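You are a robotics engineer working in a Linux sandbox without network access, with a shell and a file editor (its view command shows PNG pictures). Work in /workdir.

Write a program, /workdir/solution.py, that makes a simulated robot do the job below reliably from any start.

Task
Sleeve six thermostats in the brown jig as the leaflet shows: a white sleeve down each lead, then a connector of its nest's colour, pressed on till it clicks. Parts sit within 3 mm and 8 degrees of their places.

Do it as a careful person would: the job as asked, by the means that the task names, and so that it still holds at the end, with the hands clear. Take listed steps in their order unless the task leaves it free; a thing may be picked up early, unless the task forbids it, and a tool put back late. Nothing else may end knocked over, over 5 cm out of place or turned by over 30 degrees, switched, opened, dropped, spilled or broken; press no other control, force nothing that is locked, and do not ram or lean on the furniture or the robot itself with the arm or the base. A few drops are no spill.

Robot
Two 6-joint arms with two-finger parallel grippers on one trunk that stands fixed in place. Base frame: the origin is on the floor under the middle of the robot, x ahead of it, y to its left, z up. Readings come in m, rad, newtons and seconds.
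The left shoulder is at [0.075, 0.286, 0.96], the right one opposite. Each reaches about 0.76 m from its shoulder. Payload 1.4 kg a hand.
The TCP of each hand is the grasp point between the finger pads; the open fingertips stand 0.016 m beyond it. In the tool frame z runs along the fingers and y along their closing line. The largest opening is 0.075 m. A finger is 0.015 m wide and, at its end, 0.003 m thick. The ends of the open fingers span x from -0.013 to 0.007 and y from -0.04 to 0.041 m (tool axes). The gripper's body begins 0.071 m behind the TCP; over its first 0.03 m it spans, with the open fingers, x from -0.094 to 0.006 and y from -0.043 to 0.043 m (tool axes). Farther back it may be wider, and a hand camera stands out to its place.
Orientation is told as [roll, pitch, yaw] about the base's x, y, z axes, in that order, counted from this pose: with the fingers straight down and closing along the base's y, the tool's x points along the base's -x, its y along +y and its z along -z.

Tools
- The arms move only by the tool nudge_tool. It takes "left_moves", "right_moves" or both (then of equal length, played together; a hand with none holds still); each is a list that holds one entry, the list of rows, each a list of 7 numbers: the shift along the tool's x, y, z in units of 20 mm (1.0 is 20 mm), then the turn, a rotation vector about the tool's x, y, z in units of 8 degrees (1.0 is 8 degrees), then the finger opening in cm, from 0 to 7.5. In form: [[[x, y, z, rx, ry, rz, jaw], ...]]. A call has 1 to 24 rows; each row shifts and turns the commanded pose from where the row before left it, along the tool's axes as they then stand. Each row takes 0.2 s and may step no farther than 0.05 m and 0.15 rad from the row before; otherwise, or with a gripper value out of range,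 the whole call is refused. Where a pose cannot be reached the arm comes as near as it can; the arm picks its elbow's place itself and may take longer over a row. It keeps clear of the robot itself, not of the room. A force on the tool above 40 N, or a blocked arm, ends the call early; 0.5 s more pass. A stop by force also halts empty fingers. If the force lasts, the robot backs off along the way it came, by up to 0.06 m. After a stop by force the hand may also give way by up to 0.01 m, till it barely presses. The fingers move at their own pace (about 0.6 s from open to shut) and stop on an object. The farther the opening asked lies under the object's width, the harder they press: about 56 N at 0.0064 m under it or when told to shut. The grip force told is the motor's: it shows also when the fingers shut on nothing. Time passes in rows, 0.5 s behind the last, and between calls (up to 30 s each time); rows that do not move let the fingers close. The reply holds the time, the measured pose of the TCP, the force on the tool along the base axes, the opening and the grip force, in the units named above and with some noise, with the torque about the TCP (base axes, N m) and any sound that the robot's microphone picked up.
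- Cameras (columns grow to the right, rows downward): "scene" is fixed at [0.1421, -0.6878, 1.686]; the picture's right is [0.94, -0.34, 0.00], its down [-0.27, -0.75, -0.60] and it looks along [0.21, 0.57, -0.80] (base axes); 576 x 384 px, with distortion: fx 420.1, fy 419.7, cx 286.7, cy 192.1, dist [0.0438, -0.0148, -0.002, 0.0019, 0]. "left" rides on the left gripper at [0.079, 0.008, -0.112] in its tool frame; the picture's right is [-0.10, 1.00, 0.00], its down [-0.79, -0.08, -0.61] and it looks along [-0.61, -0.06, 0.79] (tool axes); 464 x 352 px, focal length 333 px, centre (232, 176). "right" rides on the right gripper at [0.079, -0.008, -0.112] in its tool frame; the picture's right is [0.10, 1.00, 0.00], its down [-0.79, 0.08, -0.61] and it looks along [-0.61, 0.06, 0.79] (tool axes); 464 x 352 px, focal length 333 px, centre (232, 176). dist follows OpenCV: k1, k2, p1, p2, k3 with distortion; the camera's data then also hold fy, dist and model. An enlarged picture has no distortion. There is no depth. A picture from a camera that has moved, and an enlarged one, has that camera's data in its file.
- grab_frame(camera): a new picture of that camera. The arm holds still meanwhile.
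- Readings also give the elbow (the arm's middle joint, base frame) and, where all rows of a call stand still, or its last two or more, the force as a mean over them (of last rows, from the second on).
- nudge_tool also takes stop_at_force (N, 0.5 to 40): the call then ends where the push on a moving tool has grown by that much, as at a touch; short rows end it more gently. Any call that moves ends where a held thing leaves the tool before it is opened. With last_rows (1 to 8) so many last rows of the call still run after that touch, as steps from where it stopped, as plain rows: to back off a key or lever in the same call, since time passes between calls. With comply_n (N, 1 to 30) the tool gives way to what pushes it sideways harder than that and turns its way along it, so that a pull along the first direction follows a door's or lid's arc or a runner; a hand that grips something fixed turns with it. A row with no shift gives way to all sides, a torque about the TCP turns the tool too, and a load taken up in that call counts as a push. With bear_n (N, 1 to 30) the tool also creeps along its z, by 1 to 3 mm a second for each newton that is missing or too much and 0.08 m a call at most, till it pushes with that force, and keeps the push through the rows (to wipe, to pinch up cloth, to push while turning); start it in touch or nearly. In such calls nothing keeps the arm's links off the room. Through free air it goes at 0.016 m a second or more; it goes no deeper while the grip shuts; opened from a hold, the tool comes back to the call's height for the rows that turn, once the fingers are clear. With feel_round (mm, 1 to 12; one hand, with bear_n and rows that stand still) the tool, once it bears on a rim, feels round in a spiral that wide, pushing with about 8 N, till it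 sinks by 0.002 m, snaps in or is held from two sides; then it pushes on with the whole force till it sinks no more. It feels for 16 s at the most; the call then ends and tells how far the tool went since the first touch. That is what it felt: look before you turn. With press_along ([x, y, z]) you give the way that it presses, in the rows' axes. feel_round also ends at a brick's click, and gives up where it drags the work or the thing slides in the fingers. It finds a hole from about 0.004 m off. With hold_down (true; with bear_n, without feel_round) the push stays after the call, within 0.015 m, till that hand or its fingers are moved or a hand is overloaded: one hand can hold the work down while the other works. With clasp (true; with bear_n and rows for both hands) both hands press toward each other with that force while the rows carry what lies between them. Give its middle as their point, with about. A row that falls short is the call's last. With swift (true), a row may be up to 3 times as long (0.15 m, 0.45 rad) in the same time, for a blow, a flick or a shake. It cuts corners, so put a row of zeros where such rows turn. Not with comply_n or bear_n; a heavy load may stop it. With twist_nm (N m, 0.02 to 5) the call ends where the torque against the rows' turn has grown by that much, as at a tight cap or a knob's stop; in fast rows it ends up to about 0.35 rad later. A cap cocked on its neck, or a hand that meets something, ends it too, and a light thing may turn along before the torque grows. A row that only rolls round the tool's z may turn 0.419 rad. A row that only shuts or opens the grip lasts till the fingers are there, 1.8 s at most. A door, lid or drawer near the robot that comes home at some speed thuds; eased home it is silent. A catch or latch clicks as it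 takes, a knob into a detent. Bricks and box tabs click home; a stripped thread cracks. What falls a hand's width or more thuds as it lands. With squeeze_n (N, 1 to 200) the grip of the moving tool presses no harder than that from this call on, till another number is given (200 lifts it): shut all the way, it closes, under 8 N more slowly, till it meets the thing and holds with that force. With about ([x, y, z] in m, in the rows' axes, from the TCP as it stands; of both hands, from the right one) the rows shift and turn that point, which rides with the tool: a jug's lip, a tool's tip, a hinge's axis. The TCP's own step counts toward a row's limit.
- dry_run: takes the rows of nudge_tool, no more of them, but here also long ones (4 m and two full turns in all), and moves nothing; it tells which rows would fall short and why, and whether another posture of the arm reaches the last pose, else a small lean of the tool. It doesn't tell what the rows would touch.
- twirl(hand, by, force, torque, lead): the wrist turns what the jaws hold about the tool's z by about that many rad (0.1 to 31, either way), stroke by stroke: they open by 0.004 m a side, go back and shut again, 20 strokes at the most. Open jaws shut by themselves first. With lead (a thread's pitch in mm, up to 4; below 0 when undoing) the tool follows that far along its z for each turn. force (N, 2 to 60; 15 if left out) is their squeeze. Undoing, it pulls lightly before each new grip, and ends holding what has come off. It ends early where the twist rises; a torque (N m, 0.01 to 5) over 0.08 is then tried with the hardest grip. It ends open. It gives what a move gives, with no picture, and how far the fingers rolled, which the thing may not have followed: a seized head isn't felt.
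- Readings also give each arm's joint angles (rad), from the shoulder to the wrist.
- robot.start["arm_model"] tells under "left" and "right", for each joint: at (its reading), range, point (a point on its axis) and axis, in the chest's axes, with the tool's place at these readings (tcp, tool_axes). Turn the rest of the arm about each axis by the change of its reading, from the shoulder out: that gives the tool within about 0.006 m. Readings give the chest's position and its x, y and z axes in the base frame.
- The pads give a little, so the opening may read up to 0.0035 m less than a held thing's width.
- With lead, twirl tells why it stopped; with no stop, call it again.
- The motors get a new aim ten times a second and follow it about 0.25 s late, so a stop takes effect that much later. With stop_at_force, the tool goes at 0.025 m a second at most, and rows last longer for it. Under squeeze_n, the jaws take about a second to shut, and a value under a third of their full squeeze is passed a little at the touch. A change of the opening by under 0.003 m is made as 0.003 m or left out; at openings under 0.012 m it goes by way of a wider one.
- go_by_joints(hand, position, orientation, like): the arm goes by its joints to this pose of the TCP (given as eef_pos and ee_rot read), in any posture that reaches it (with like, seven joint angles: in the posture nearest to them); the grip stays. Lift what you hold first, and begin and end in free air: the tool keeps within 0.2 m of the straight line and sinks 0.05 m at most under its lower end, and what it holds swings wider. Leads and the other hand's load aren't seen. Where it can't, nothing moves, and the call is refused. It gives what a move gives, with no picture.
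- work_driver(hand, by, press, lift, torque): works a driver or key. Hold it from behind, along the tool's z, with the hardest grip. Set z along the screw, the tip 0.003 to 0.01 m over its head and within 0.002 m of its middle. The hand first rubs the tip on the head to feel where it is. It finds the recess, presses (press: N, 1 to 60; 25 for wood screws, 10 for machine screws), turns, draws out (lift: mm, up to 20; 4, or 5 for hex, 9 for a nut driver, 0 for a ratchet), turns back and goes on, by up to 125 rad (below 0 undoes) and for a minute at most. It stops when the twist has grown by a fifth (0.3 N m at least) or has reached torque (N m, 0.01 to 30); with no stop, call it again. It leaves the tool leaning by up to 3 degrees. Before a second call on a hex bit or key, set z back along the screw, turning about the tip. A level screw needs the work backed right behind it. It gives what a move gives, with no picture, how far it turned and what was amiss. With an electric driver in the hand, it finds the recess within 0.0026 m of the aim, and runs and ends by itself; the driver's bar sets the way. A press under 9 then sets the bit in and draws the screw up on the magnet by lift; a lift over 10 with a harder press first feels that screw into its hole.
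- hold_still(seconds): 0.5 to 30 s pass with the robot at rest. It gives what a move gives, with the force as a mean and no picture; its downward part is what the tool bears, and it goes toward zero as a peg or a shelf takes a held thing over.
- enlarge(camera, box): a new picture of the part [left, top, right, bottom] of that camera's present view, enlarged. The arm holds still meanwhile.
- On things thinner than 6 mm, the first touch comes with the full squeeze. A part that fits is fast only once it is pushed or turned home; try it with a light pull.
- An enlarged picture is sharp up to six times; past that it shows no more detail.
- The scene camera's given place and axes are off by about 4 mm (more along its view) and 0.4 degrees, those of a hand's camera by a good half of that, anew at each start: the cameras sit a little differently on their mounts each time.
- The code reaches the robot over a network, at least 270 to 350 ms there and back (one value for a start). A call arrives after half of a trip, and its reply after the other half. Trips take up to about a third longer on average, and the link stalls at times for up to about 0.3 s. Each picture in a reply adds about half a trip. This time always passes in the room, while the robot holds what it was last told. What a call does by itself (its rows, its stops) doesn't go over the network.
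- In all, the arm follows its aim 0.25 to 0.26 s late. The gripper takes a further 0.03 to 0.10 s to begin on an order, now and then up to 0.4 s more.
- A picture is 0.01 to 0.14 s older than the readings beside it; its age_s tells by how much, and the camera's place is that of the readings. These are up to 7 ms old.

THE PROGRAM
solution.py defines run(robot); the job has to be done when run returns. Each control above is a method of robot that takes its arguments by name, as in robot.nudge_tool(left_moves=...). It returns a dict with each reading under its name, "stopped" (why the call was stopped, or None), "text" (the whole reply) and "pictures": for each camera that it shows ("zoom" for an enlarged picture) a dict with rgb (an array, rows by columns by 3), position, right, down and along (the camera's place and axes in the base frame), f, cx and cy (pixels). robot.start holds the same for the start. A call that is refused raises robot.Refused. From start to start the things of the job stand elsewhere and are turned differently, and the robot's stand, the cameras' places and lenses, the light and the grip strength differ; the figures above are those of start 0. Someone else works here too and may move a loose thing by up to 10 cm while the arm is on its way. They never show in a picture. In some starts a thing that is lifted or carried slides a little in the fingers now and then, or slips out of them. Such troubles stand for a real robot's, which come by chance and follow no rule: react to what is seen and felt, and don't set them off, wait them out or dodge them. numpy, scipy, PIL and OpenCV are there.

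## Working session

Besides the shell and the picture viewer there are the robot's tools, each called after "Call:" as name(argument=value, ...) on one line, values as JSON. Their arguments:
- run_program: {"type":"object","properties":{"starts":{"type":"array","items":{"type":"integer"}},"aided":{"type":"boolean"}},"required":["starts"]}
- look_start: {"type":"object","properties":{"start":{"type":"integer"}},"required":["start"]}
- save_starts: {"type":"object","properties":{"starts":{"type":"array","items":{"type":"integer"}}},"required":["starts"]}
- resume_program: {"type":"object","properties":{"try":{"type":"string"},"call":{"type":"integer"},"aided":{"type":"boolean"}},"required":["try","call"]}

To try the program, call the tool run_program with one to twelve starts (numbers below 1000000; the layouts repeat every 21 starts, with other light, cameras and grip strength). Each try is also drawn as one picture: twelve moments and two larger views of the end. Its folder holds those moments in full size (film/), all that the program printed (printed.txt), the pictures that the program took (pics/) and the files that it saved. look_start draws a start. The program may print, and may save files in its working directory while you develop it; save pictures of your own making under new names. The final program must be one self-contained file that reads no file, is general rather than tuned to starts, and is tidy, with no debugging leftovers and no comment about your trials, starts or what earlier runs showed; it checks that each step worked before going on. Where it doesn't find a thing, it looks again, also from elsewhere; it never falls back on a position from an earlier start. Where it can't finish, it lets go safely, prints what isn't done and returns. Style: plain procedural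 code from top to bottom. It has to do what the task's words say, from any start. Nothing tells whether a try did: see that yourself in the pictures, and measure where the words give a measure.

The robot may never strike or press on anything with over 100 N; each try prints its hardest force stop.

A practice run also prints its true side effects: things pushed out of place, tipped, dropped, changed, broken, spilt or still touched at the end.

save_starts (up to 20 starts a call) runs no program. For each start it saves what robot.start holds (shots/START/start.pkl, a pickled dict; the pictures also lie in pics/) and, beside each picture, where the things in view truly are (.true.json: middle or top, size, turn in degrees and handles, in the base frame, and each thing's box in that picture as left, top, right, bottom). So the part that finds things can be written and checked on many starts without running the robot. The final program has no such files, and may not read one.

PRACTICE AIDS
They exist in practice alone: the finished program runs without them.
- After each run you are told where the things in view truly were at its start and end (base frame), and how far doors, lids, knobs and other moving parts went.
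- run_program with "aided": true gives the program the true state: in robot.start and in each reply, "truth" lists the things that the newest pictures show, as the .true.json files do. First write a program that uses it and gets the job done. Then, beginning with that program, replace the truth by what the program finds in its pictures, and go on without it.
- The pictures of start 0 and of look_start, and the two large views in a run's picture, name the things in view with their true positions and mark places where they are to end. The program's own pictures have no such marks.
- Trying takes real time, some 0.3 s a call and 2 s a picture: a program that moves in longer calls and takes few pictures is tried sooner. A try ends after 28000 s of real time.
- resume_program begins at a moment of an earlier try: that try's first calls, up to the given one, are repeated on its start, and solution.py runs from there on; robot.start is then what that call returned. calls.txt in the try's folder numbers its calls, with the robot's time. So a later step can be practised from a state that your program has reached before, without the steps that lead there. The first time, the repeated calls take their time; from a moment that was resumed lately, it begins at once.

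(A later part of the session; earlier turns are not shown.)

```bash
cd /workdir && cat src/62_survey* src/80_start*
```

```text
# ---------------------------------------------------------------- finding the parts

# The job lies within this part of the jig's frame; to the left of NEIGHBOUR another job's things begin.
WORK_AREA = np.array([(-0.35, -0.53), (0.39, 0.5)])
NEIGHBOUR = 0.43
LYING = turn([0, 90 * DEG, 0])


def loose(*kinds):
    return [part for part in world["parts"] if part["kind"] in kinds and not part.get("held") and "nest" not in part]


def forget(part):
    world["parts"] = [other for other in world["parts"] if other is not part]


def in_work_area(point):
    inside = local(world["jig"], point)[..., :2]
    return np.all((inside > WORK_AREA[0]) & (inside < WORK_AREA[1]), -1)


def behind_something(eye, point):
    """Whether the line of sight to a point passes through the leaflet or the robot's stand."""
    line = point + np.linspace(0.01, 1, 150)[:, None] * (eye - point)
    return any(box_gap(line, *box).min() < 3 * MM for box in world["screens"])


def resting_place(view, pixel, height):
    """Where a thing is that shows at this pixel and is so high over what it lies on."""
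    for level in (HOLDER_TOP, JIG_TOP):
        point = on_level(view, pixel, level + height)
        if support_under(point) == level:
            return point
    return on_level(view, pixel, TABLE + height)


def resting_parts(view, pixel, colour):
    """All the ways in which a part of this colour may rest so that its middle shows at the pixel."""
    yaws = yawed(np.arange(0, 360, 15) * DEG)
    ways = [("connector", CONNECTOR_RADIUS, axes) for axes in yaws[:12] @ LYING] + [("connector", 10 * MM, np.eye(3))]
    if colour == "yellow":
        ways += [("thermostat", 7 * MM, axes) for axes in yaws[:12]]
    return [dict(kind=kind, colour=colour, frame=(resting_place(view, pixel, height) - axes @ MIDDLES[kind], axes))
            for kind, height, axes in ways]


def lead_shows(view, part):
    low, high = (placed(part["frame"], height * UP) for height in (14 * MM, 80 * MM))
    return find_rod(view, low, high, LEAD_RADIUS, 3 * MM, 3 * MM)[2]


def explain(view, pixel, colour, extent):
    """The parts that make up a patch of colour of about this extent, roughly."""
    guesses = resting_parts(view, pixel, colour)
    patch = cut_patch(view, guesses[0], extent + 8 * MM, 1500)
    if patch is None or patch["level"] < 0.2:
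        return []
    weights, found = patch["weights"].copy(), []
    stamps = [paint(patch, guess["kind"], guess["frame"]).astype(np.float32) for guess in guesses]
    anchor = np.clip(project(patch, middle_of(guesses[0])).round(), 0, np.array(weights.shape[::-1]) - 1).astype(int)
    while len(found) < 3 and np.sum(patch["image"] * weights > 0.5) > (90 if found else 30) * (patch["scale"] * MM) ** 2:
        evidence, options = ((2 * patch["image"] - 1) * weights).astype(np.float32), {}
        for guess, stamp in zip(guesses, stamps):
            gain = cv2.filter2D(evidence, -1, stamp, anchor=tuple(anchor.tolist()), borderType=cv2.BORDER_CONSTANT)
            if gain.max() > options.get(guess["kind"], dict(gain=-np.inf))["gain"]:
                shift = np.array(np.unravel_index(gain.argmax(), gain.shape)[::-1]) - anchor
                height = middle_of(guess)[2] - support_under(middle_of(guess))
                middle = resting_place(patch, project(patch, middle_of(guess)) + shift, height)
                frame = (guess["frame"][0] + middle - middle_of(guess), guess["frame"][1])
                options[guess["kind"]] = dict(guess, frame=frame, gain=gain.max(), match=gain.max() / stamp.sum())
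        part = options["connector"]
        if colour == "yellow":
            # Brass is a much duller yellow than the connectors' plastic; a thermostat is also larger and has a lead.
            tone = np.percentile(patch["strength"][patch["image"] * weights > 0.25], 90)
            size = np.clip(options["thermostat"]["gain"] / max(part["gain"], 1), 0.5, 1.5)
            lead = lead_shows(view, options["thermostat"])
            if tone - 0.5 * size - 0.15 * (lead > 0.75) < 0.26:
                part = dict(options["thermostat"], lead=lead)
        if part["match"] < 0.3:
            break
        found.append(part)
        cover = paint(patch, part["kind"], part["frame"])
        weights *= cv2.dilate(cover, np.ones((3, 3), np.uint8), iterations=int(1.5 * MM * patch["scale"]) + 1) < 0.3
    return [part for part in found if local(world["jig"], middle_of(part))[1] < NEIGHBOUR or part.get("lead", 0) > 0.6]


def parts_in(view, colours=COLOURS):
    """The loose thermostats and connectors that a picture shows."""
    found = []
    for colour in colours:
        free = view["free"].copy()
        for part in world["parts"]:
            if "nest" in part and part.get("colour") == colour:
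                blank_out(free, view, middle_of(part) + block((-18, 18), (-18, 18), (-12, 12)))
        mask = view[colour] * off_dots(dict(view, free=free), colour) > 0.5
        labels, count = ndimage.label(ndimage.binary_dilation(mask, iterations=2))
        for label in range(1, count + 1):
            pixels = np.argwhere((labels == label) & mask)[:, ::-1]
            point = resting_place(view, pixels.mean(0), 6 * MM)
            scale = pixels_per_metre(view, point)
            if (len(pixels) < 10 or not 40 < len(pixels) / (scale * MM) ** 2 < 900 or not in_work_area(point)
                    or not in_picture(view, pixels).all() or behind_something(view["pose"][0], point)):
                continue
            alone = dict(view, free=free * ((labels == label) | (labels == 0)))
            found += explain(alone, pixels.mean(0), colour, norm(pixels - pixels.mean(0)).max() / scale)
    return found


def in_plain_view(view, part):
    corners = project(view, middle_of(part) + block((-22, 22), (-22, 22), (0,)))
    blockers = np.vstack([balls_of(arm, tool_pose(arm), arm["opening"]) for arm in arms.values() if arm is not view["arm"]])
    return (in_picture(view, corners).all() and sample(view["free"], corners).min() > 0.5
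            and not hidden(view["pose"][0], middle_of(part), [part], blockers + [0, 0, 0, 0.02]).any())


def update_parts(view):
    """Bring what is known of the loose parts in line with a picture."""
    found = parts_in(view)
    known = loose("thermostat", "connector")
    pairs = [(norm(flat(middle_of(old) - middle_of(new))), i, j) for i, old in enumerate(known) for j, new in enumerate(found)
             if old["colour"] == new["colour"]]
    olds, news = set(range(len(known))), set(range(len(found)))
    for distance, i, j in sorted(pairs):
        if i in olds and j in news and distance < 20 * MM:
            olds.remove(i)
            news.remove(j)
            old, detail = known[i], pixels_per_metre(view, middle_of(known[i]))
            if detail > old["detail"] or (distance > 8 * MM and view["arm"] and in_plain_view(view, old)):
                old.update(found[j], detail=detail, examined=None)
    for i in olds:
        if in_plain_view(view, known[i]):
            log("gone", known[i]["kind"], known[i]["colour"], middle_of(known[i]) * 1000) #dbg
            forget(known[i])
    world["parts"] += [dict(found[j], detail=pixels_per_metre(view, middle_of(found[j]))) for j in news]


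def survey():
    """Look over the whole bench with the scene camera, piece by piece."""
    for arm in arms.values():
        park(arm)
    whole = camera_of(None)
    places = placed(world["jig"], grid(*(np.arange(low, high, 0.03) for low, high in WORK_AREA.T), TABLE - JIG_TOP)).reshape(-1, 3)
    pixels = project(whole, places)
    open_ = in_picture(whole, pixels, 8) & [not behind_something(whole["pose"][0], place) for place in places]
    covers = np.all(abs(pixels[:, None] - pixels) < np.array(whole["rgb"].shape[1::-1]) / 6 - 12, -1)
    while (covers & open_).sum(1).max() > 3:
        best = (covers & open_).sum(1).argmax()
        update_parts(look(None, places[best], 3))
        open_ &= ~covers[best]


def best_eye(target, spare=(), unlike=(), elevation=70 * DEG):
    """The arm that gets a view of a place best."""
    return min(arms.values(), key=lambda arm: (view_for(arm, target, spare, unlike, elevation=elevation) or [99])[0]
               + 4 * norm(target - arm["base"]))


def go_and_look(arm, target, spare=(), unlike=(), margin=0.015, elevation=70 * DEG):
    """Bring a hand's camera over a place and take in what it shows. Returns the picture."""
    arm["jaw"] = max(arm["jaw"], 0.03)
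    choice = view_for(arm, target, spare, unlike, margin, elevation)
    if choice is None:
        raise Trouble("the %s hand cannot look there" % arm["side"])
    travel(arm, *choice[1])
    view = look(arm)
    locate_camera(view, 2 * DEG if len(arm["sightings"]) > 1 else 4 * DEG if arm["sightings"] else 7 * DEG)
    if arm["sightings"]:
        update_parts(view)
    return view


def reversed_frame(part):
    foot, axes = part["frame"]
    if part["kind"] == "thermostat":
        return foot, axes @ yawed(np.pi)
    return 2 * middle_of(part) - foot, axes @ turn([0, np.pi, 0])


def pin_shows(view, frame):
    """How much the place of a connector's pin stands out from what lies beside it (0 to 1)."""
    line = placed(frame, np.linspace(22, 24.5, 6)[:, None] * MM * UP)
    side = across_view(view, line[0], frame[1][:, 2])
    left, middle, right = (np.log(sample(view["rgb"], project(view, line[:, None] + np.array(offsets)[:, None] * MM * side)) + 15)
                           for offsets in ((-4, -3.5, -3), (-1, 0, 1), (3, 3.5, 4)))
    return ramp(np.minimum(norm(middle - left), norm(middle - right)).mean(), 0.1, 0.7)


def fit_either_way(views, part, ways, reach=3 * MM):
    """Fit a part both ways round. Returns the better frame, how well it fits, and by how much it is better."""
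    fits = [fit_part(views, part, ways, reach)]
    fits.append(fit_part(views, dict(part, frame=reversed_frame(dict(part, frame=fits[0][0]))), ways, 2 * MM))
    scores = [quality + (part["kind"] == "connector") * 0.15 * np.mean([pin_shows(view, frame) for view in views])
              for frame, quality in fits]
    log("  either", [view["n"] for view in views], part["kind"], np.array([f[1] for f in fits]), np.array(scores)) #dbg
    return *fits[int(scores[1] > scores[0])], abs(scores[1] - scores[0])


def close_up(arm, part, unlike):
    """An enlarged picture of a loose part from above, and the part as it roughly shows there."""
    go_and_look(arm, middle_of(part), [part], unlike)
    if not any(part is other for other in world["parts"]):
        raise Trouble("a %s is no longer where it was" % part["kind"])
    view = look_closely(arm, middle_of(part), 0.1)
    found = [other for other in parts_in(view, [part["colour"]]) if norm(middle_of(other) - middle_of(part)) < 25 * MM]
    if not found:
        part["unseen"] = part.get("unseen", 0) + 1
        if part["unseen"] > 1:
            forget(part)
        raise Trouble("a %s does not show where it should" % part["kind"])
    return view, min(found, key=lambda other: norm(middle_of(other) - middle_of(part)))


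def near_a_step(point):
    return any(box_gap(point, frame, low, np.add(high, 0.1 * UP)) < 15 * MM for frame, low, high in world["supports"])


def examine(arm, part):
    """Find exactly how a loose thermostat or connector lies."""
    view, rough = close_up(arm, part, part.get("sights", [])[-2:] if part.get("fails") else [])
    views, ways = [view], ON_LEVEL
    sights = [unit(middle_of(rough) - view["pose"][0])]
    if rough["kind"] == "connector" and not stands(rough) and near_a_step(middle_of(rough)):
        second, other = close_up(arm, part, sights)
        sights.append(unit(middle_of(other) - second["pose"][0]))
        squares = [np.eye(3) - np.outer(sight, sight) for sight in sights]
        middle = np.linalg.solve(sum(squares), squares[0] @ view["pose"][0] + squares[1] @ second["pose"][0])
        if support_under(middle) == JIG_TOP and middle[2] > TABLE + 9 * MM:
            views = [view, second]
            ways = freedom(5 * MM * np.eye(3), 0.2 * rough["frame"][1].T[:2])
        else:
            level = HOLDER_TOP if middle[2] > TABLE + 15 * MM else TABLE
            middle = on_level(view, project(view, middle_of(rough)), level + CONNECTOR_RADIUS)
        rough["frame"] = (rough["frame"][0] + middle - middle_of(rough), rough["frame"][1])
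    frame, quality, _ = fit_either_way([unhidden(one, part) for one in views], rough, ways)
    part.update(kind=rough["kind"], frame=frame, detail=pixels_per_metre(view, frame[0]), sights=sights, unseen=0,
                examined=arm["side"])
    log("examined", part["kind"], part["colour"], middle_of(part) * 1000, heading(frame[1][:, 0 if stands(part) else 2]) / DEG, frame[1][2, 2], quality) #dbg
    if quality < 0.55:
        raise Trouble("a %s could not be made out" % part["kind"])


def examine_holder(arm, sleeve):
    """Find the holder anew as this hand's camera has it, and with it the sleeves that stand in it."""
    holder = world["holder"]
    go_and_look(arm, holder[0], loose("sleeve"), sleeve.get("sights", []) if sleeve.get("fails") else [])
    view = look_closely(arm, holder[0], 0.24)
    sleeve["sights"] = [unit(holder[0] - view["pose"][0])]
    x, share = fit_level(view, HOLDER_EDGES, np.r_[holder[0][:2], heading(holder[1][:, 0])], HOLDER_TOP, (16, 8, 4, 2, 2))
    log("holder", view["n"], (x[:2] - holder[0][:2]) / MM, share) #dbg
    if share > 0.4:
        holder = level_frame(x, HOLDER_TOP)
    for part in loose("sleeve"):
        if "hole" in part:
            part["frame"] = (placed(holder, part["hole"] - HOLE_DEPTH * UP), holder[1])
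    sleeve["examined"] = arm["side"]


# ---------------------------------------------------------------- getting ready

ROBOT_STAND = ((np.zeros(3), np.eye(3)), (-0.15, -0.43, 0.78), (0.165, 0.43, 0.895))


def wake_up(robot):
    """Get to know the arms and the cameras."""
    world.update(robot=robot, boxes=[ROBOT_STAND], screens=[ROBOT_STAND], supports=[], parts=[], doubted=set())
    for side in SIDES:
        arms[side] = new_arm(side, robot.start)
        arms[side]["white"] = white_balance(robot.start["pictures"][side]["rgb"])
    take_readings(robot.start)
    scene = new_view(robot.start["pictures"]["scene"], np.ones(3))
    world["scene"], world["white"] = scene["pose"], white_balance(scene["rgb"])


def calibrate_hand(arm):
    """Raise the hand toward the wall to find how its camera sits, and fold the arm away."""
    for swing, pitch in ((0, 0.7), (-0.4, 0.5), (0.4, 0.5), (0, 0.3)):
        travel(arm, *pose_at(arm, [swing, -0.1, 1.3, pitch, 0, 0]))
        if calibrate_camera(arm):
            break
    park(arm)


def seek(find):
    """Look with the scene camera till find gives something, with the arms swung elsewhere for each new try."""
    for swing in (0.9, 1.5, 0.2, 0.9):
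        for arm in arms.values():
            park(arm, swing)
        result = find()
        if result is not None:
            return result
    return None


def sight_jig():
    x = find_jig(look(None))
    if x is None:
        return None
    view = look_closely(None, level_frame(x, JIG_TOP)[0], 0.55)
    x, share = fit_level(view, JIG_EDGES, x, JIG_TOP, (8, 4, 2, 2))
    world["jig"] = level_frame(x, JIG_TOP)
    log("jig", x * 1000, share, dot_colours(view).max(1)) #dbg
    return [COLOURS[i] for i in dot_colours(view).argmax(1)] if share > 0.4 and dot_colours(view).max(1).min() > 0.2 else None


def sight_holder():
    x = find_holder(look(None, placed(world["jig"], (0, -0.2, 0)), 2))
    if x is None:
        return None
    x, share = fit_level(look_closely(None, level_frame(x, HOLDER_TOP)[0], 0.35), HOLDER_EDGES, x, HOLDER_TOP, (8, 4, 2, 2))
    log("holder", local(world["jig"], level_frame(x, HOLDER_TOP)[0]) * 1000, share) #dbg
    return level_frame(x, HOLDER_TOP)


def find_bench():
    """Find the jig, the holder with its sleeves and the leaflet, and mark what the arms must keep away from."""
    colours = seek(sight_jig)
    if colours is None:
        raise Trouble("the jig was not found")
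    jig, world["colours"] = world["jig"], colours
    holder = world["holder"] = seek(sight_holder)
    if holder is None:
        raise Trouble("the sleeves were not found")
    x = seek(lambda: find_leaflet(look(None)))
    if x is None:
        raise Trouble("the leaflet was not found, so the way past it is unknown")
    log("leaflet", local(jig, level_frame(x, TABLE)[0]) * 1000, wrap(x[2] - heading(jig[1][:, 0])) / DEG) #dbg
    width, height = LEAFLET_SIZE[0] / 2 + 5 * MM, LEAFLET_SIZE[1] + 5 * MM
    leaflet = ((level_frame(x, TABLE)[0], yawed(x[2]) @ turn([0, LEAFLET_LEAN, 0])), (-4 * MM, -width, 0), (0.2, width, height))
    world["supports"] = [(jig, (-0.032, -0.156, -0.02), (0.024, 0.156, 0)), (holder, (-0.084, -0.062, -0.02), (0.084, 0.062, 0))]
    wall = (jig, (0.41, -2, -0.1), (1, 2, 2))
    neighbour = [(jig, (-0.15, NEIGHBOUR, -0.1), (1, 2, 0.04)), (jig, (0.08, 0.52, -0.1), (1, 2, 0.27))]
    world["screens"] += [leaflet]
    world["boxes"] += [leaflet, wall] + neighbour + world["supports"]
    world["parts"] += [dict(kind="sleeve", hole=hole, frame=(placed(holder, hole - HOLE_DEPTH * UP), holder[1]))
                       for hole in HOLDER_SLEEVES]


def true_up(arm):
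    """Look at the jig from several sides, to learn how the hand truly stands."""
    sights = []
    for y in (0, 0.06, -0.06, 0, 0.1, -0.1):
        if len(arm["sightings"]) < 3:
            target = placed(world["jig"], (0, y, 0))
            view = go_and_look(arm, target, (), sights, 0.025 if arm["sightings"] else 0.06)
            log("true up", arm["side"], view["n"], view.get("located"), view.get("fit", [0])[:2]) #dbg
            sights.append(unit(target - view["pose"][0]))
    if not arm["sightings"]:
        raise Trouble("the %s hand's camera does not see the jig" % arm["side"])
    park(arm)
```

```bash
cd /workdir && cat src/65_plan*
```

```text
# ---------------------------------------------------------------- choosing poses

CAMERA_PLACE = np.array([0.079, 0, -0.112])
WATCHING_JAW = 0.05
# How much wider than a part the fingers may open for it, with the cost of that, by whether the part stands.
SLACKS = {True: ((20 * MM, 0), (14 * MM, 1)), False: ((11 * MM, 0), (5 * MM, 0.7))}


def combinations(*choices):
    return [values.ravel() for values in np.meshgrid(*choices, indexing="ij")]


def pitch_of(axes):
    return np.arctan2(-axes[..., 2, 0], -axes[..., 2, 2])


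def strain(arm, p, axes):
    """What it costs to work near the joints' stops; infinite out of reach."""
    room = joint_room(arm, p, axes)
    return np.where(room > 0.06, 3 * np.maximum(0.35 - room, 0), np.inf)


def hidden(eyes, spots, spare, blockers=np.zeros((0, 4))):
    """For each camera place (rows) and spot (columns), whether parts, boxes or the balls of an arm come between them."""
    spots = np.reshape(spots, (-1, 1, 3))
    ways = np.reshape(eyes, (-1, 1, 1, 3)) - spots
    offsets = blockers[:, :3] - spots
    nearest = np.clip(dot(offsets, ways) / dot(ways, ways), 0, 1)[..., None] * ways
    return ((room_gap(spots + np.linspace(0, 1, 50)[4:, None] ** 2 * ways, spare).min(-1) < 1.5 * MM)
            | ((norm(offsets - nearest) - blockers[:, 3]).min(-1, initial=1) < 0.5 * MM))


def balls_of(arm, pose, opening):
    middles, radii = arm_balls(arm, pose[0][None], pose[1][None])
    fingers = finger_balls(opening)
    return np.vstack([np.c_[middles[0], radii], np.c_[placed(pose, fingers[:, :3]), fingers[:, 3]]])


def viewpoints(arm, target, elevations, distances, sideways=(0,)):
    """Tool poses that have the target in the free half of the camera's picture, with the ways they look."""
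    yaw, elevation, distance, aside = combinations(np.arange(0, 360, 15) * DEG, np.array(elevations) * DEG, distances, sideways)
    axes = tool_axes(yaw, 66 * DEG - elevation)
    sight = dot(axes @ arm["mount"][1], unit(np.array([0, -0.25, 1]) + np.outer(aside, (1, 0, 0)))[:, None])
    p = target - distance[:, None] * sight - axes @ arm["mount"][0]
    first = posture(arm, *tool_pose(arm))[0]
    cost = strain(arm, p, axes) + 0.25 * norm(posture(arm, p, axes)[0] - first) + abs(aside)
    return p, axes, sight, distance, cost


def likeness(sights, others):
    """How nearly each line of sight repeats one of some others: 0 from 35 degrees apart on, 1 if it is the same."""
    return sum(ramp(sights @ other, np.cos(35 * DEG), 1) for other in others)


def view_for(arm, target, spare=(), unlike=(), margin=0.015, elevation=70 * DEG):
    """A pose above all things from which the camera sees a place well, with its cost; None if there is none."""
    p, axes, sight, distance, cost = viewpoints(arm, target, (30, 40, 50, 60, 70), (0.24, 0.28, 0.33, 0.39, 0.46, 0.55), (0, 0.3, -0.3))
    cost = cost + 6 * distance + 4 * abs(np.sin(elevation) + sight[:, 2]) + 3.6 * likeness(sight, unlike)
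    cost[lowest_point(arm, p, axes) < CRUISE - 0.025 + margin] = np.inf
    some = np.argsort(cost)[:min(200, np.isfinite(cost).sum())]
    if len(some):
        some = some[np.minimum(*clearance(arm, p[some], axes[some], 0.075, alone=True)) > margin]
    if not len(some):
        return None
    spots = target + np.array([(0, 0, 0), (9, 9, 0), (9, -9, 0), (-9, 9, 0), (-9, -9, 0)]) * MM
    eyes = target - distance[some, None] * sight[some]
    total = cost[some] + 0.6 * hidden(eyes, spots, spare).sum(1) + 0.6 * in_line(eyes, target, spare)
    best = some[total.argmin()]
    return total.min(), (p[best], axes[best])


def watch_poses(arm, part, nest, pose, unlike=()):
    """Poses, each with its cost, from which the other hand sees this one fit a part from this pose on; the best first."""
    kind = part["kind"]
    watcher, target = other_arm(arm), work_spots(kind, nest).mean(0)
    drop, elevation, elevations = dict(thermostat=(0.015, 42, (30, 40, 50, 60)), sleeve=(0.09, 28, (5, 12, 20, 30, 40, 50)),
                                       connector=(0.05, 14, (5, 12, 20, 30, 40)))[kind]
    p, axes, sight, distance, cost = viewpoints(watcher, target, elevations, (0.2, 0.25, 0.3, 0.36, 0.43, 0.51, 0.6), (0, 0.35, -0.35))
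    cost = cost + 3 * distance + 4 * abs(sight[:, 2] + np.sin(elevation * DEG)) + 3 * likeness(sight, unlike)
    some = np.flatnonzero(np.isfinite(cost))
    cost[some] += watching_cost(target - distance[some, None] * sight[some], arm, part, nest, pose, balls_of(arm, pose, WIDTHS[kind]))
    order = np.argsort(cost)[:np.isfinite(cost).sum()]
    for first in range(0, len(order), 100):
        some = order[first:first + 100]
        gaps = [arms_gap(watcher, p[some], axes[some], WATCHING_JAW, arm, (pose[0] + rise * UP, pose[1])) - 0.012
                for rise in (-drop, 0, 0.06)]
        gaps += clearance(watcher, p[some], axes[some], WATCHING_JAW, alone=True)
        for i in some[np.min(gaps, 0) > 0.015]:
            yield cost[i], (p[i], axes[i])


def in_line(eyes, tip, spare):
    """For each camera place, whether another upright part stands so nearly in line with a lead that it could be taken for it."""
    offsets = np.array([flat(part["frame"][0] - tip) for part in world["parts"]
                        if stands(part) and not part.get("held") and not any(part is other for other in spare)]).reshape(-1, 3)
    return (abs(unit(np.cross(UP, tip - np.reshape(eyes, (-1, 3)))) @ offsets[norm(offsets) < 0.12].T) < 10 * MM).any(1)


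def work_spots(kind, nest):
    """What a camera has to see while a part is fitted."""
    if kind == "thermostat":
        return placed(nest_frame(nest), block((-10, 10), (-5, 5), (20,)))
    return lead_tip(nest) + np.outer((10, -5, -25), MM * UP)


def watching_cost(eyes, arm, part, nest, pose, blockers):
    """How ill cameras at these places tell what the holding hand's own camera cannot; infinite if they do not see the work."""
    spots, spare = work_spots(part["kind"], nest), [part] + in_nest(nest)
    eyes = np.reshape(eyes, (-1, 3))
    own = camera_pose(arm, pose)[0]
    apart = abs(np.cross(unit(flat(spots[0] - eyes)), unit(flat(spots[0] - own)))[:, 2])
    blind = hidden(eyes, spots, spare, blockers).any(1) | (apart < 0.45)
    if part["kind"] != "thermostat":
        blind |= in_line(eyes, spots[0], spare)
    return np.where(blind, np.inf, 5 * (1 - apart))


def stands(part):
    return part["frame"][1][2, 2] > 0.7


def support_under(point):
    """Height of what a thing at this place lies on."""
    for frame, low, high in world["supports"]:
        if np.all(local(frame, point)[:2] > low[:2]) and np.all(local(frame, point)[:2] < high[:2]):
            return frame[0][2]
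    return TABLE


def tip_depth(axes, opening):
    """How far the lowest corner of the fingertips is under the TCP."""
    ends = axes[..., 2, :] @ (np.array([(-6, 0, 16), (7, 0, 16)]) * MM).T
    return abs(axes[..., 2, 1]) * (opening / 2 + 3 * MM) - ends.min(-1)


def grasps(part, exact):
    """Tool poses in which the fingers lie round a part, what speaks against each, and how wide the part is for them.

    exact asks for those in which the part can be fitted; the others only do to move it about.
    """
    foot, axis, kind = part["frame"][0], part["frame"][1][:, 2], part["kind"]
    if stands(part):
        heights = dict(thermostat=(32, 45, 60, 75, 86), sleeve=(38, 46, 54), connector=(17,))[kind]
        height, yaw, pitch = combinations(np.array(heights) * MM, np.arange(0, 360, 10) * DEG, np.arange(-20, 86, 7.5) * DEG)
        axes = turn(np.cross(UP, axis)) @ tool_axes(yaw, pitch)
        p, width = foot + height[:, None] * axis, np.full(len(height), WIDTHS[kind])
        cost = 25 * (height - height.min()) + 1.5 * abs(pitch - 22 * DEG)
    else:
        any_how, across = kind == "connector" and not exact, unit(np.cross(UP, axis))
        places = dict(thermostat=(35, 55, 72), sleeve=(40, 52), connector=(15.5, 12) + (6, 19) * any_how)[kind]
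        # Fingers that come down off centre roll a connector away from a wall.
        place, way, pitch, lean, aside = combinations(np.array(places) * MM, (0, np.pi), np.arange(-45, 61, 7.5) * DEG,
                                                      np.array([0, 12, -12, 24, -24]) * DEG,
                                                      np.array((0,) + (2, -2, 4.5, -4.5) * any_how) * MM)
        cost = 100 * abs(place - place[0]) * (kind == "connector") + abs(pitch + 15 * DEG) + 3 * abs(lean) + 700 * abs(aside)
        spot, width = foot + np.outer(place, axis) + np.outer(aside, across), np.full(len(cost), WIDTHS[kind])
        axes = turn(lean[:, None] * unit(flat(axis))) @ tool_axes(heading(axis) + way, pitch)
        if any_how:
            aside, way, pitch = combinations(np.arange(-4, 5, 2) * MM, (np.pi / 2, -np.pi / 2), np.arange(-30, 41, 10) * DEG)
            spot = np.vstack([spot, foot + CONNECTOR_LENGTH / 2 * axis + np.outer(aside, across)])
            axes = np.vstack([axes, tool_axes(heading(axis) + way, pitch)])
            cost, width = np.r_[cost, 2.5 + 200 * abs(aside) + abs(pitch)], np.r_[width, np.full(len(aside), CONNECTOR_LENGTH)]
        p = spot - 13 * MM * axes[..., 2]
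        floor = support_under(middle_of(part)) + 0.5 * MM + tip_depth(axes, width + 5 * MM)
        higher = np.maximum(floor - p[:, 2], -2 * MM / abs(axes[:, 2, 2]))
        # Leaning fingers rise along themselves, so that the part stays midway between them.
        upward = unit(UP - axes[:, 2, 1:2] * axes[:, :, 1])
        p = p + upward * (higher / upward[:, 2])[:, None]
        cost = cost + 400 * np.maximum(higher - 1.5 * MM, 0)
    cost = cost + sum(1.5 * ramp(np.sum(axes * tried, (1, 2)), 2.7, 3) for tried in part.get("tried", []))
    if exact:
        eye = p + axes @ CAMERA_PLACE - foot
        elevation = np.arcsin(unit(eye) @ axis)
        beside_fingers = np.arccos(dot(unit(-eye), axes[..., 2]))
        if kind == "thermostat":
            cost[(beside_fingers < 15 * DEG) | (elevation < 24 * DEG) & stands(part)] = np.inf
        else:
            cost[elevation > 58 * DEG] = np.inf
    return p, axes, cost, width


def crowding(arm, p, axes, opening, spare, lifts):
    """What it costs to have the hand near things in this pose and above it; infinite if it is too near."""
    lifts = np.array(lifts) * MM
    near, far = clearance(arm, p + lifts[:, None] * UP, np.array([axes] * len(lifts)), opening, spare, alone=True)
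    if near.min() < 1.2 * MM or far.min() < 4 * MM:
        return np.inf
    return 0.25 * max(5 - near[1:].min() / MM, 0) + 0.12 * max(15 - far.min() / MM, 0)


def goal_strain(arm, grips, goals, rise):
    """What it costs to bring a part down to each goal (columns) with each grip (rows)."""
    p, axes = tool_for(goals, (grips[0][:, None], grips[1][:, None]))
    return goals[2] + strain(arm, p, axes) + strain(arm, p + rise * UP, axes)


def free_grasps(arm, part, p, axes, cost, width):
    """The numbers of the cheapest grasps that have room for the hand, a few hundred at most."""
    order, free = np.argsort(cost)[:np.isfinite(cost).sum()], []
    for first in range(0, len(order), 200):
        for size in np.unique(width) if len(free) < 150 else []:
            some = order[first:first + 200][width[order[first:first + 200]] == size]
            if len(some):
                near, far = clearance(arm, p[some] + 2 * MM * UP, axes[some], size + SLACKS[stands(part)][-1][0], [part], True)
                free += list(some[(near > 1.2 * MM) & (far > 4 * MM)])
    return np.array(free, int)


def choose_move(part, goals, rise, exact=True, sides=SIDES, judge=None):
    """The best way to bring a part to one of the goals (origins, axes, costs), coming down to it by rise.

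    judge(arm, pose, number) may add a cost for coming in to a goal in a pose. Returns the arm, the pose and the opening
    with which it takes the part, how it then has it, and the goal; or None.
    """
    held, options = part.get("held"), []
    if held:
        grips, width = (part["grip"][0][None], part["grip"][1][None]), [arms[held]["width"]]
    else:
        p, axes, cost, width = grasps(part, exact)
        grips = grip_of((p, axes), part)
    for side in [held] if held else sides:
        start, some = np.zeros(1), np.zeros(1, int)
        if not held:
            start = cost + strain(arms[side], p, axes) + strain(arms[side], p + 0.025 * UP, axes)
            if len(goals[2]) < 10:
                start[np.isinf(goal_strain(arms[side], grips, goals, rise).min(1))] = np.inf
            some = free_grasps(arms[side], part, p, axes, start, width)
        if len(some):
            total = start[some, None] + goal_strain(arms[side], (grips[0][some], grips[1][some]), goals, rise)
            options += [(total[i, j], side, some[i], j) for i, j in np.argwhere(np.isfinite(total))]
    best, takes, misses, checks = (np.inf, None), {}, {}, 0
    for total, side, i, j in sorted(options):
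        if total >= best[0] or checks > (250 if best[0] < total + 3 else 1200):
            break
        if misses.get((side, i), 0) > (400 if held else 15):
            continue
        arm, grip = dict(arms[side], load=None), (grips[0][i], grips[1][i])
        if (side, i) not in takes:
            checks += 1
            takes[side, i] = (0, 0) if held else min(
                (crowding(arm, p[i], axes[i], width[i] + slack, [part], (2, 6, 25, 55, 90)) + extra, width[i] + slack)
                for slack, extra in SLACKS[stands(part)])
        total += takes[side, i][0]
        if total < best[0]:
            checks += 1
            there = tool_for((goals[0][j], goals[1][j]), grip)
            total += crowding(arm, *there, max(width[i] + 0.009, 0.016), [part], (2, 6, 30, 60, 90))
            over = (there[0] + (rise - 2 * MM) * UP, there[1])
            total += judge(arms[side], over, j) if judge and total < best[0] else 0
            misses[side, i] = misses.get((side, i), 0) + 1
            if total < best[0]:
                best = (total, dict(arm=arms[side], grip=grip, opening=takes[side, i][1], width=width[i], cost=total, goal=j,
                                    frame=(goals[0][j], goals[1][j]), over=over, pose=None if held else (p[i], axes[i])))
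    return best[1]


def nest_frame(nest):
    """Where a thermostat is to sit: its screw toward the end of the jig that the leaflet shows it facing."""
    return placed(world["jig"], (0, NEST_Y[nest], NEST_FLOOR - JIG_TOP)), world["jig"][1] @ yawed(-90 * DEG)


def lead_tip(nest):
    return nest_frame(nest)[0] + LEAD_TOP * UP


def fitted_frame(kind, nest):
    foot, axes = nest_frame(nest)
    return foot + dict(thermostat=0, sleeve=SLEEVE_FOOT, connector=LEAD_TOP - CONNECTOR_DEPTH)[kind] * UP, axes


def fitting_goals(part, nests, costs=None):
    """The frames in which a part may be let go at these nests, as choose_move takes them; how high it has to come in over
    them; and the nest of each."""
    kind = part["kind"]
    nest, yaw = combinations(nests, [0] if kind == "thermostat" else np.arange(0, 360, 7.5) * DEG)
    feet = np.array([fitted_frame(kind, i)[0] for i in nest])
    if kind == "sleeve":
        feet[:, 2] += 3 * MM if "hole" in part else 50 * MM
    rise = 15 * MM + (0 if kind == "thermostat" else lead_tip(0)[2] - feet[0, 2])
    return (feet, nest_frame(0)[1] @ yawed(yaw), np.zeros(len(nest)) if costs is None else costs[nest]), rise, nest


def plan_fitting(part, nests, costs, failures=(), sides=SIDES):
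    """The best way to bring a part to one of these nests so that it can be fitted and watched; None if there is none.

    failures holds the moves that did not work before.
    """
    goals, rise, nest_of = fitting_goals(part, nests, costs)
    judged = []

    def like(arm, pose, nest, move, angle):
        return move["arm"] is arm and move["nest"] == nest and norm(turn_of(pose[1] @ move["over"][1].T)) < angle

    def judge(arm, pose, number):
        nest = nest_of[number]
        known = [move["cost"] for move in judged if like(arm, pose, nest, move, 16 * DEG)]
        if not known:
            known = [next(watch_poses(arm, part, nest, pose), [10])[0] if len(judged) < 40 else 10]
            judged.append(dict(arm=arm, nest=nest, over=pose, cost=known[0]))
        return max(known[0] - 3, 0) + sum((move["nest"] == nest) + like(arm, pose, nest, move, 25 * DEG) for move in failures)

    move = choose_move(part, goals, rise, True, sides, judge)
    return move and dict(move, nest=nest_of[move["goal"]])


def when_jig_is_full(function, *arguments):
    """What a function gives if all thermostats stand in the jig with their sleeves and connectors."""
    parts = world["parts"]
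    world["parts"] = loose("connector") + [dict(kind=kind, frame=fitted_frame(kind, nest), nest=nest)
                                           for nest in range(6) for kind in ("thermostat", "sleeve")]
    try:
        return function(*arguments)
    finally:
        world["parts"] = parts


def onward_cost(part, frames, nests):
    """For level frames on the bench, about what it would cost to fit the part from there."""
    example = dict(part, frame=(frames[0][0], frames[1][0]), tried=[])
    p, axes, cost, _ = grasps(example, True)
    some = np.flatnonzero(cost < (np.inf if stands(example) else 1.2))[::11 if stands(example) else 1]
    grips, cost = grip_of((p[some], axes[some]), example), cost[some]
    p, axes = tool_for(frames, (grips[0][:, None], grips[1][:, None]))
    goals, rise, _ = fitting_goals(part, nests)
    best, each = np.full(len(frames[0]), 12.0), np.arange(len(frames[0]))
    for arm in arms.values():
        total = (cost + goal_strain(arm, grips, goals, rise).min(1))[:, None] + strain(arm, p, axes)
        i = total.argmin(0)
        far = clearance(dict(arm, load=None), p[i, each], axes[i, each], 0.02, [part], True)[1]
        best = np.minimum(best, total[i, each] + 6 * ramp(-far, -0.03, 0))
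    return best


def bench_goals(part, nests):
    """Free places to which a part may be moved, with what it would cost to fit it from there. A sleeve goes back into its hole."""
    kind = part["kind"]
    if "hole" in part:
        yaws = yawed(np.arange(0, 360, 15) * DEG)
        return np.array([part["origin"][0] + 3 * MM * UP] * len(yaws)), yaws, np.zeros(len(yaws))
    xs = np.r_[np.arange(-0.22, -0.06, 0.035), 0.07, 0.105]
    spots = placed(world["jig"], grid(xs, np.arange(-0.16, 0.3, 0.045), TABLE - JIG_TOP)).reshape(-1, 3)
    others = np.array([middle_of(other) for other in world["parts"] if other is not part and not other.get("held")] + [UP])
    room = np.minimum(norm(flat(spots[:, None] - others)).min(1) - 15 * MM,
                      np.min([box_gap(spots + height * UP, *box) for box in world["boxes"] for height in (0.01, 0.06)], 0))
    needed = 50 * MM if kind == "sleeve" else 30 * MM
    spots, room = spots[room > needed], room[room > needed]
    if not len(spots):
        raise Trouble("there is no free place on the bench")
    i, yaw = combinations(np.arange(len(spots)), np.arange(0, 360, 30) * DEG)
    axes = yawed(yaw) if kind == "thermostat" else yawed(yaw) @ LYING
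    feet = spots[i] if kind == "thermostat" else spots[i] + (CONNECTOR_RADIUS + 3 * MM) * UP - axes @ MIDDLES[kind]
    if kind == "thermostat":
        onward = onward_cost(part, (feet, axes), nests)
    else:
        onward = when_jig_is_full(onward_cost, part, (feet, axes), nests)
    return feet, axes, 1.5 * onward + 30 * np.maximum(0.06 - room[i], 0) + norm(spots[i] - middle_of(part))
```

```bash
cd /workdir && cat src/70_handle* src/90_job*
```

```text
# ---------------------------------------------------------------- handling

RODS = dict(thermostat=[((0, 0, 9), (0, 0, 93), 2.5), ((-11, 4.5, 4.5), (11, 4.5, 4.5), 4.5), ((-11, -4.5, 4.5), (11, -4.5, 4.5), 4.5)],
            sleeve=[((0, 0, 2), (0, 0, 64), 2.5)],
            connector=[((0, 0, 3.5), (0, 0, 16), 4.5), ((0, 0, 16), (0, 0, 24), 2.2)])


def rods_of(part):
    return [(*placed(part["frame"], np.array([a, b]) * MM), radius * MM) for a, b, radius in RODS[part["kind"]]]


def grip_of(tool, part):
    """A part's frame as the tool has it. A round part is taken to have its x on the side to which the fingers point."""
    inverse = np.swapaxes(tool[1], -1, -2)
    axes = inverse @ part["frame"][1]
    if part["kind"] != "thermostat":
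        y = unit(np.cross(axes[..., 2], (1e-3, 0, 1)))
        axes = np.stack([np.cross(y, axes[..., 2]), y, axes[..., 2]], -1)
    return dot((part["frame"][0] - tool[0])[..., None, :], inverse), axes


def tool_for(frame, grip):
    axes = frame[1] @ np.swapaxes(grip[1], -1, -2)
    return frame[0] - dot(axes, grip[0][..., None, :]), axes


def carried(tool, grip):
    return placed(tool, grip[0]), tool[1] @ grip[1]


def note_grip(arm, part, tool):
    part["held"], part["grip"] = arm["side"], grip_of(tool, part)
    arm["load"] = np.array([(*point, radius) for a, b, radius in rods_of(dict(part, frame=part["grip"]))
                            for point in np.linspace(a, b, int(norm(b - a) / (4 * MM)) + 2)])


def settle(arm, p, axes, within=0.5 * MM, about=None, tries=6):
    """Bring the hand exactly to a nearby pose, against the friction of the joints."""
    about = p if about is None else about
    for _ in range(tries):
        here = tool_pose(arm)
        spin = turn_of(axes @ here[1].T)
        point = placed(here, local((p, axes), about))
        if norm(about - point) < within and norm(spin) < 0.7 * DEG:
            return True
        gain = 0.9 if norm(about - point) > 3 * MM else 0.6
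        if step(arm, gain * (about - point), gain * spin * (norm(spin) > 0.5 * DEG), point, rest=1)["stopped"]:
            raise Trouble("the %s hand met something" % arm["side"])
    return False


def lower(arm, point, goal, drop, pace=1.5 * MM):
    """Lower the hand by drop, keeping a point of it over the goal. Tells whether it came to bear on something.

    A soft posture shows that by lagging behind its command, a stiff one by the force.
    """
    first, lag, forces = placed(tool_pose(arm), point)[2], np.inf, [max(arm["force"][2], 2)]
    for _ in range(int(drop / pace) + 8):
        here = placed(tool_pose(arm), point)
        if first - here[2] > drop - 0.4 * MM:
            return False
        down = min(pace, max(drop - first + here[2], 1 * MM))
        if step(arm, 0.5 * flat(goal - here) - down * UP, rest=1)["stopped"]:
            return True
        behind = arm["reading"][0][2] - arm["aim"][0][2]
        log("   lower", (placed(tool_pose(arm), point) - goal) / MM, behind / MM, arm["force"]) #dbg
        if behind > max(lag, 0.5 * MM) + 3 * MM or arm["force"][2] > max(np.median(forces), 2) + 7:
            return True
        lag = min(lag, behind)
        forces.append(arm["force"][2])
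    return True


def ease_off(arm):
    """Take most of the push out of a hand that bears on something."""
    step(arm, arm["reading"][0] - arm["aim"][0], rest=1)


def wiggle(arm, about, radius, twist):
    """Stir the commanded pose round in a spiral that opens and closes again."""
    p, axes = arm["aim"]
    lever = tool_pose(arm)[0] - about
    poses = []
    for i in range(1, 23):
        size = min(i / 8, 1, (22 - i) / 6)
        spin = yawed(size * twist * np.sin(i * 0.6))
        poses.append((p + size * radius * yawed(i * 0.95)[:, 0] + spin @ lever - lever, spin @ axes))
    return play(arm, poses, 1)


def in_own_view(arm, point):
    return in_picture(camera_of(arm), project(camera_of(arm), point), 25)


def line_up(arm, part, grip, above):
    """Look at a part from just before the grasp and bring the fingers exactly round it."""
    kind, along = part["kind"], 0 if stands(part) else 2
    for _ in range(3):
        before, quality = part["frame"], 0
        if (kind == "connector" or kind == "thermostat" and stands(part)) and in_own_view(arm, middle_of(part)):
            view = look_closely(arm, middle_of(part), 0.075)
            frame, quality, margin = fit_either_way([unhidden(view, part)], part, across_sight(view, part), 5 * MM)
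            if frame[1][:, along] @ before[1][:, along] < 0 and margin < 0.03 or frame[1][2, 2] < -0.7:
                frame = reversed_frame(dict(part, frame=frame))
        if quality < 0.55 and kind != "connector":
            spot, axis = placed(before, local(before, tool_for(before, grip)[0])[2] * UP), before[1][:, 2]
            view = look_closely(arm, spot, 0.07)
            radius = SLEEVE_RADIUS if kind == "sleeve" else LEAD_RADIUS
            _, aside, quality = find_rod(view, spot - 20 * MM * axis, spot, radius, 7 * MM, 2 * MM)
            frame = (before[0] + aside * across_view(view, spot, axis), before[1])
        log("  line up", world.get("shots"), (frame[0] - before[0]) / MM if quality else "", quality) #dbg
        if quality < 0.5:
            raise Trouble("the %s is not between the fingers" % kind)
        part["frame"] = frame
        if frame[1][:, along] @ before[1][:, along] < np.cos(20 * DEG):
            raise Trouble("the %s lies otherwise than was thought" % kind)
        p, axes = tool_for(frame, grip)
        off = norm(flat(p - tool_pose(arm)[0]))
        settle(arm, p + above * UP, axes, 0.8 * MM, tries=3)
        if off < 3.5 * MM:
            return


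def grasp(part, move):
    """Close a hand on a part as planned."""
    arm, grip, (p, axes) = move["arm"], move["grip"], move["pose"]
    part.update(frame=carried((p, axes), grip), tried=part.get("tried", []) + [axes], examined=None)
    arm["jaw"] = move["opening"]
    to_floor = p[2] - support_under(middle_of(part)) - tip_depth(axes, move["opening"])
    travel(arm, p + (0 if stands(part) else 14 * MM) * UP, axes)
    line_up(arm, part, grip, 0 if stands(part) else 5 * MM)
    if not stands(part):
        p, axes = tool_for(part["frame"], grip)
        if lower(arm, np.zeros(3), p, tool_pose(arm)[0][2] - p[2] + (5 * MM if to_floor < 2 * MM else 0)):
            # What the fingertips have touched tells how far along the line of sight the part truly is.
            sight = unit(middle_of(part) - camera_of(arm)["pose"][0])
            higher = tool_pose(arm)[0][2] + 0.5 * MM - p[2] + to_floor
            shift = flat(sight) * higher * sight[2] / (0.25 + sight[2] ** 2) + higher * UP
            log("  touch", shift / MM) #dbg
            if higher > 6 * MM:
                raise Trouble("the fingers came down on top of the %s" % part["kind"])
            part["frame"] = (part["frame"][0] + shift, part["frame"][1])
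            ease_off(arm)
            settle(arm, p + shift + 0.3 * MM * UP, axes, 1 * MM, tries=2)
    set_jaw(arm, 0)
    log("shut", part["kind"], arm["opening"] / MM) #dbg
    if not move["width"] - PAD_GIVE < arm["opening"] < move["width"] + 1.5 * MM:
        set_jaw(arm, move["opening"])
        raise Trouble("the fingers did not close on the %s" % part["kind"])
    tool = tool_pose(arm)
    between = placed(part["frame"], local(part["frame"], tool[0])[2] * UP if move["width"] < CONNECTOR_LENGTH else 13 * MM * UP)
    part["frame"] = (part["frame"][0] - local(tool, between)[1] * tool[1][:, 1], part["frame"][1])
    arm["width"], part["origin"] = move["width"], part["frame"]
    note_grip(arm, part, tool)


def lift(arm, part):
    """Lift a grasped part a little, and see that it has come along and how it sits in the fingers."""
    step(arm, 0.025 * UP, pace=0.004, rest=1)
    lifted = dict(part, frame=carried(tool_pose(arm), part["grip"]))
    if part["kind"] != "sleeve" and in_own_view(arm, middle_of(lifted)):
        view = unhidden(look_closely(arm, middle_of(lifted), 0.09), part)
        frame, quality = fit_part([view], lifted, across_sight(view, lifted))
        log("  held", view["n"], (frame[0] - lifted["frame"][0]) / MM, quality) #dbg
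        if quality > 0.6:
            part["frame"] = frame
            note_grip(arm, part, tool_pose(arm))
        elif part["kind"] == "thermostat" and fit_part([view], part, across_sight(view, part), 5 * MM)[1] > 0.65:
            step(arm, -0.022 * UP, pace=0.004, rest=1)
            let_go(arm, part, part["frame"])
            raise Trouble("the thermostat did not come along")


def let_go(arm, part, frame):
    """Open the fingers as wide as the things round them allow, and rise."""
    part.update(held=None, frame=frame, examined=None, detail=0)
    arm["load"] = None
    p, axes = tool_pose(arm)
    rising = (p + np.outer((3, 15, 35, 60), MM * UP), np.array([axes] * 4))
    set_jaw(arm, max(arm["width"] + np.array([8, 14, 22, 32]) * MM,
                     key=lambda opening: np.minimum(clearance(arm, *rising, opening)[0], 0.012).min() - 0.02 * opening))
    up = way_up(arm, tool_pose(arm), CRUISE)
    if up and way_is_free(arm, up, True):
        follow(arm, up[1:], 10 * MM)


def set_down(arm, part, frame):
    """Put a held part on the bench, or a sleeve into its hole, in this frame."""
    p, axes = tool_for(frame, part["grip"])
    over = 5 * MM + HOLE_DEPTH * ("hole" in part)
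    travel(arm, p + (over + 5 * MM) * UP, axes)
    settle(arm, p + over * UP, axes, 1.2 * MM, tries=3)
    for _ in range(3):
        bears = lower(arm, part["grip"][0], frame[0], over + 9 * MM, 2 * MM)
        if "hole" not in part or placed(tool_pose(arm), part["grip"][0])[2] < HOLDER_TOP - 6 * MM:
            break
        wiggle(arm, frame[0], 4 * MM, 0)
    if bears:
        ease_off(arm)
    let_go(arm, part, frame)


# ---------------------------------------------------------------- the job

MOST_TRIES = 7


def open_nests(kind, colour=None):
    """The nests that are ready for a part of this kind, and for a connector, of this colour."""
    return [nest for nest in range(6) if len(in_nest(nest)) == KINDS.index(kind)
            and (kind != "connector" or colour in (None, world["colours"][nest]))]


def nests_for(part):
    """The nests that will need a part like this one; all if it is one too many."""
    return [nest for nest in range(6) if not in_nest(nest, part["kind"])
            and (part["kind"] != "connector" or world["colours"][nest] == part["colour"])] or list(range(6))


def candidates(kind):
    return [part for part in loose(kind) if open_nests(kind, part.get("colour")) and part.get("fails", 0) < MOST_TRIES]


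def inspect(part, arm=None):
    """Look closely at a part with the hand that is given, or with the one that gets there best."""
    (examine_holder if "hole" in part else examine)(arm or best_eye(middle_of(part), [part]), part)


def plan_and_take(part, plan):
    """Take a part as plan(sides) chooses, after a fresh look with the hand that does it. Returns the move, or None."""
    fresh = not part.get("examined")
    if fresh:
        inspect(part)
    move = plan(SIDES)
    if move and not (fresh and move["arm"]["side"] == part["examined"]):
        inspect(part, move["arm"])
        move = plan([move["arm"]["side"]])
    if move:
        log("TAKE", part["kind"], part.get("colour"), move["arm"]["side"], "cost", move["cost"], "pitch", pitch_of(move["pose"][1]) / DEG, "grip", local(part["frame"], move["pose"][0]) / MM, move["opening"] / MM) #dbg
        grasp(part, move)
        lift(move["arm"], part)
    return move


def put_away(part):
    """Put a held part on a free place from which it is easy to fit, or else back where it came from."""
    arm = arms[part["held"]]
    move = choose_move(part, bench_goals(part, nests_for(part)), 0.02)
    log("ASIDE", part["kind"], move and move["frame"][0] * 1000) #dbg
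    set_down(arm, part, move["frame"] if move else part["origin"])
    if move and "hole" not in part:
        part.update(moves=part.get("moves", 0) + 1, tried=[])


def move_aside(part):
    """Move a part to a better place. Tells whether there was a way to."""
    if plan_and_take(part, lambda sides: choose_move(part, bench_goals(part, nests_for(part)), 0.02, False, sides)):
        put_away(part)
        return True
    return False


def by_the_jig(part):
    return box_gap(middle_of(part), *world["supports"][0])


def in_the_way(part):
    """Whether a connector has to be moved before the thermostats stand in the jig."""
    if support_under(middle_of(part)) == JIG_TOP:
        return True
    if by_the_jig(part) > 0.14 or part.get("moves"):
        return False
    if not part.get("examined"):
        inspect(part)
    move = when_jig_is_full(choose_move, part, *fitting_goals(part, nests_for(part))[:2])
    return move is None or move["cost"] > 4


def clear_the_jig():
    """Move the connectors that lie on the jig or close by it. Returns what it costs to fill each nest before the rest are gone."""
    costs = np.zeros(6)
    for part in sorted(loose("connector"), key=by_the_jig):
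        if any(part is other for other in world["parts"]) and not part.get("harmless"):
            part["hitches"] = part.get("hitches", 0) + 1
            if part["hitches"] <= MOST_TRIES:
                part["harmless"] = not in_the_way(part)
                if part["harmless"] or move_aside(part):
                    continue
                part["hitches"] -= 1
            distances = norm(flat(np.array([nest_frame(nest)[0] for nest in range(6)]) - middle_of(part)))
            on_jig = support_under(middle_of(part)) == JIG_TOP
            costs += np.where(on_jig & (distances < 30 * MM), np.inf, 6 * ramp(-distances, -0.15, -0.05))
    return costs


def fit_next(kind):
    """Fit one more part of a kind, or bring one nearer to that. Tells whether there was one to work on."""
    costs = clear_the_jig() if kind == "thermostat" else np.zeros(6)
    if not candidates(kind) or np.isinf(costs[open_nests(kind)]).all():
        return False
    part = min(candidates(kind), key=lambda one: by_the_jig(one) + 0.3 * one.get("fails", 0) - one.get("moves", 0) * (kind == "thermostat"))
    part["fails"] = part.get("fails", 0) + 1
    nests = open_nests(kind, part.get("colour"))
    limit = np.inf if "hole" in part else 5 + 2 * part.get("moves", 0) + part["fails"] + costs[nests].min()

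    def plan(sides):
        move = plan_fitting(part, nests, costs, sides=sides) if part["kind"] == kind else None
        return move if move and move["cost"] < limit else None

    if plan_and_take(part, plan):
        fit(part, nests, costs)
    elif part["kind"] == kind and "hole" not in part and move_aside(part):
        part["fails"] -= 0.5
    return True


def empty_the_hands():
    """After a mishap, put down what is held. A lead is too thin for the opening to tell whether it still is."""
    for part in [part for part in world["parts"] if part.get("held")]:
        arm = arms[part["held"]]
        if arm["opening"] > arm["width"] - PAD_GIVE:
            put_away(part)
        else:
            log("LOST", part["kind"], tool_pose(arm)[0] * 1000) #dbg
            let_go(arm, part, part["frame"])
            forget(part)


def search(kind):
    """Look for missing parts, first with the scene camera and then all over the bench with the hands' cameras."""
    log("SEARCH", kind) #dbg
    survey()
    for y in (0, -0.2, 0.2, -0.4, 0.38):
        for x in (-0.13, 0.12, 0.27):
            target = placed(world["jig"], (x, y, TABLE - JIG_TOP))
            if not candidates(kind) and room_gap((target + 0.02 * UP)[None], world["parts"])[0] > 0:
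                attempt(go_and_look, best_eye(target), target)
    return bool(candidates(kind))


def attempt(function, *arguments):
    """Tells whether a step went through."""
    try:
        function(*arguments)
        return True
    except Trouble as trouble:
        log("TROUBLE:", trouble) #dbg
        print("A step failed:", trouble)
        return False


def next_step(progress):
    """Do what is most pressing: clear up after a mishap, check what was just fitted, or fit more."""
    empty_the_hands()
    while world["doubted"]:
        nest = world["doubted"].pop()
        if in_nest(nest):
            verify(nest)
    slack = [part for nest in range(6) for part in in_nest(nest, "connector") if not part["good"] and part["fails"] < MOST_TRIES]
    kinds = [kind for kind in KINDS if open_nests(kind) and progress[kind] < 2]
    if kinds and kinds[0] != progress.get("stage"): progress["stage"] = kinds[0]; checkpoint(kinds[0]) #dbg
    if slack:
        press_again(slack[0])
    elif kinds:
        if not fit_next(kinds[0]):
            progress[kinds[0]] += 0.25 if search(kinds[0]) else 1
    elif not progress["checked"]:
        progress["checked"], world["doubted"] = True, set(range(6))
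    else:
        progress["over"] = True


def do_job():
    progress = dict(dict.fromkeys(KINDS, 0), checked=False, over=False)
    for _ in range(120):
        if not progress["over"]:
            attempt(next_step, progress)


def stand_back():
    empty_the_hands()
    for arm in arms.values():
        park(arm)


def report():
    lacking = ["nest %d: %s %s" % (nest + 1, kind, "not rightly fitted" if in_nest(nest, kind) else "missing")
               for nest in range(6) for kind in KINDS if not any(part["good"] for part in in_nest(nest, kind))]
    print("Not done: " + "; ".join(lacking) if lacking else "All six thermostats are sleeved and have their connectors.")


def run(robot):
    wake_up(robot)
    steps = [(calibrate_hand, arm) for arm in arms.values()] + [(find_bench,), (survey,)] + [(true_up, arm) for arm in arms.values()]
    if all(any(attempt(*one) for _ in range(3)) for one in steps):
        do_job()
    any(attempt(stand_back) for _ in range(4))
    report()
```

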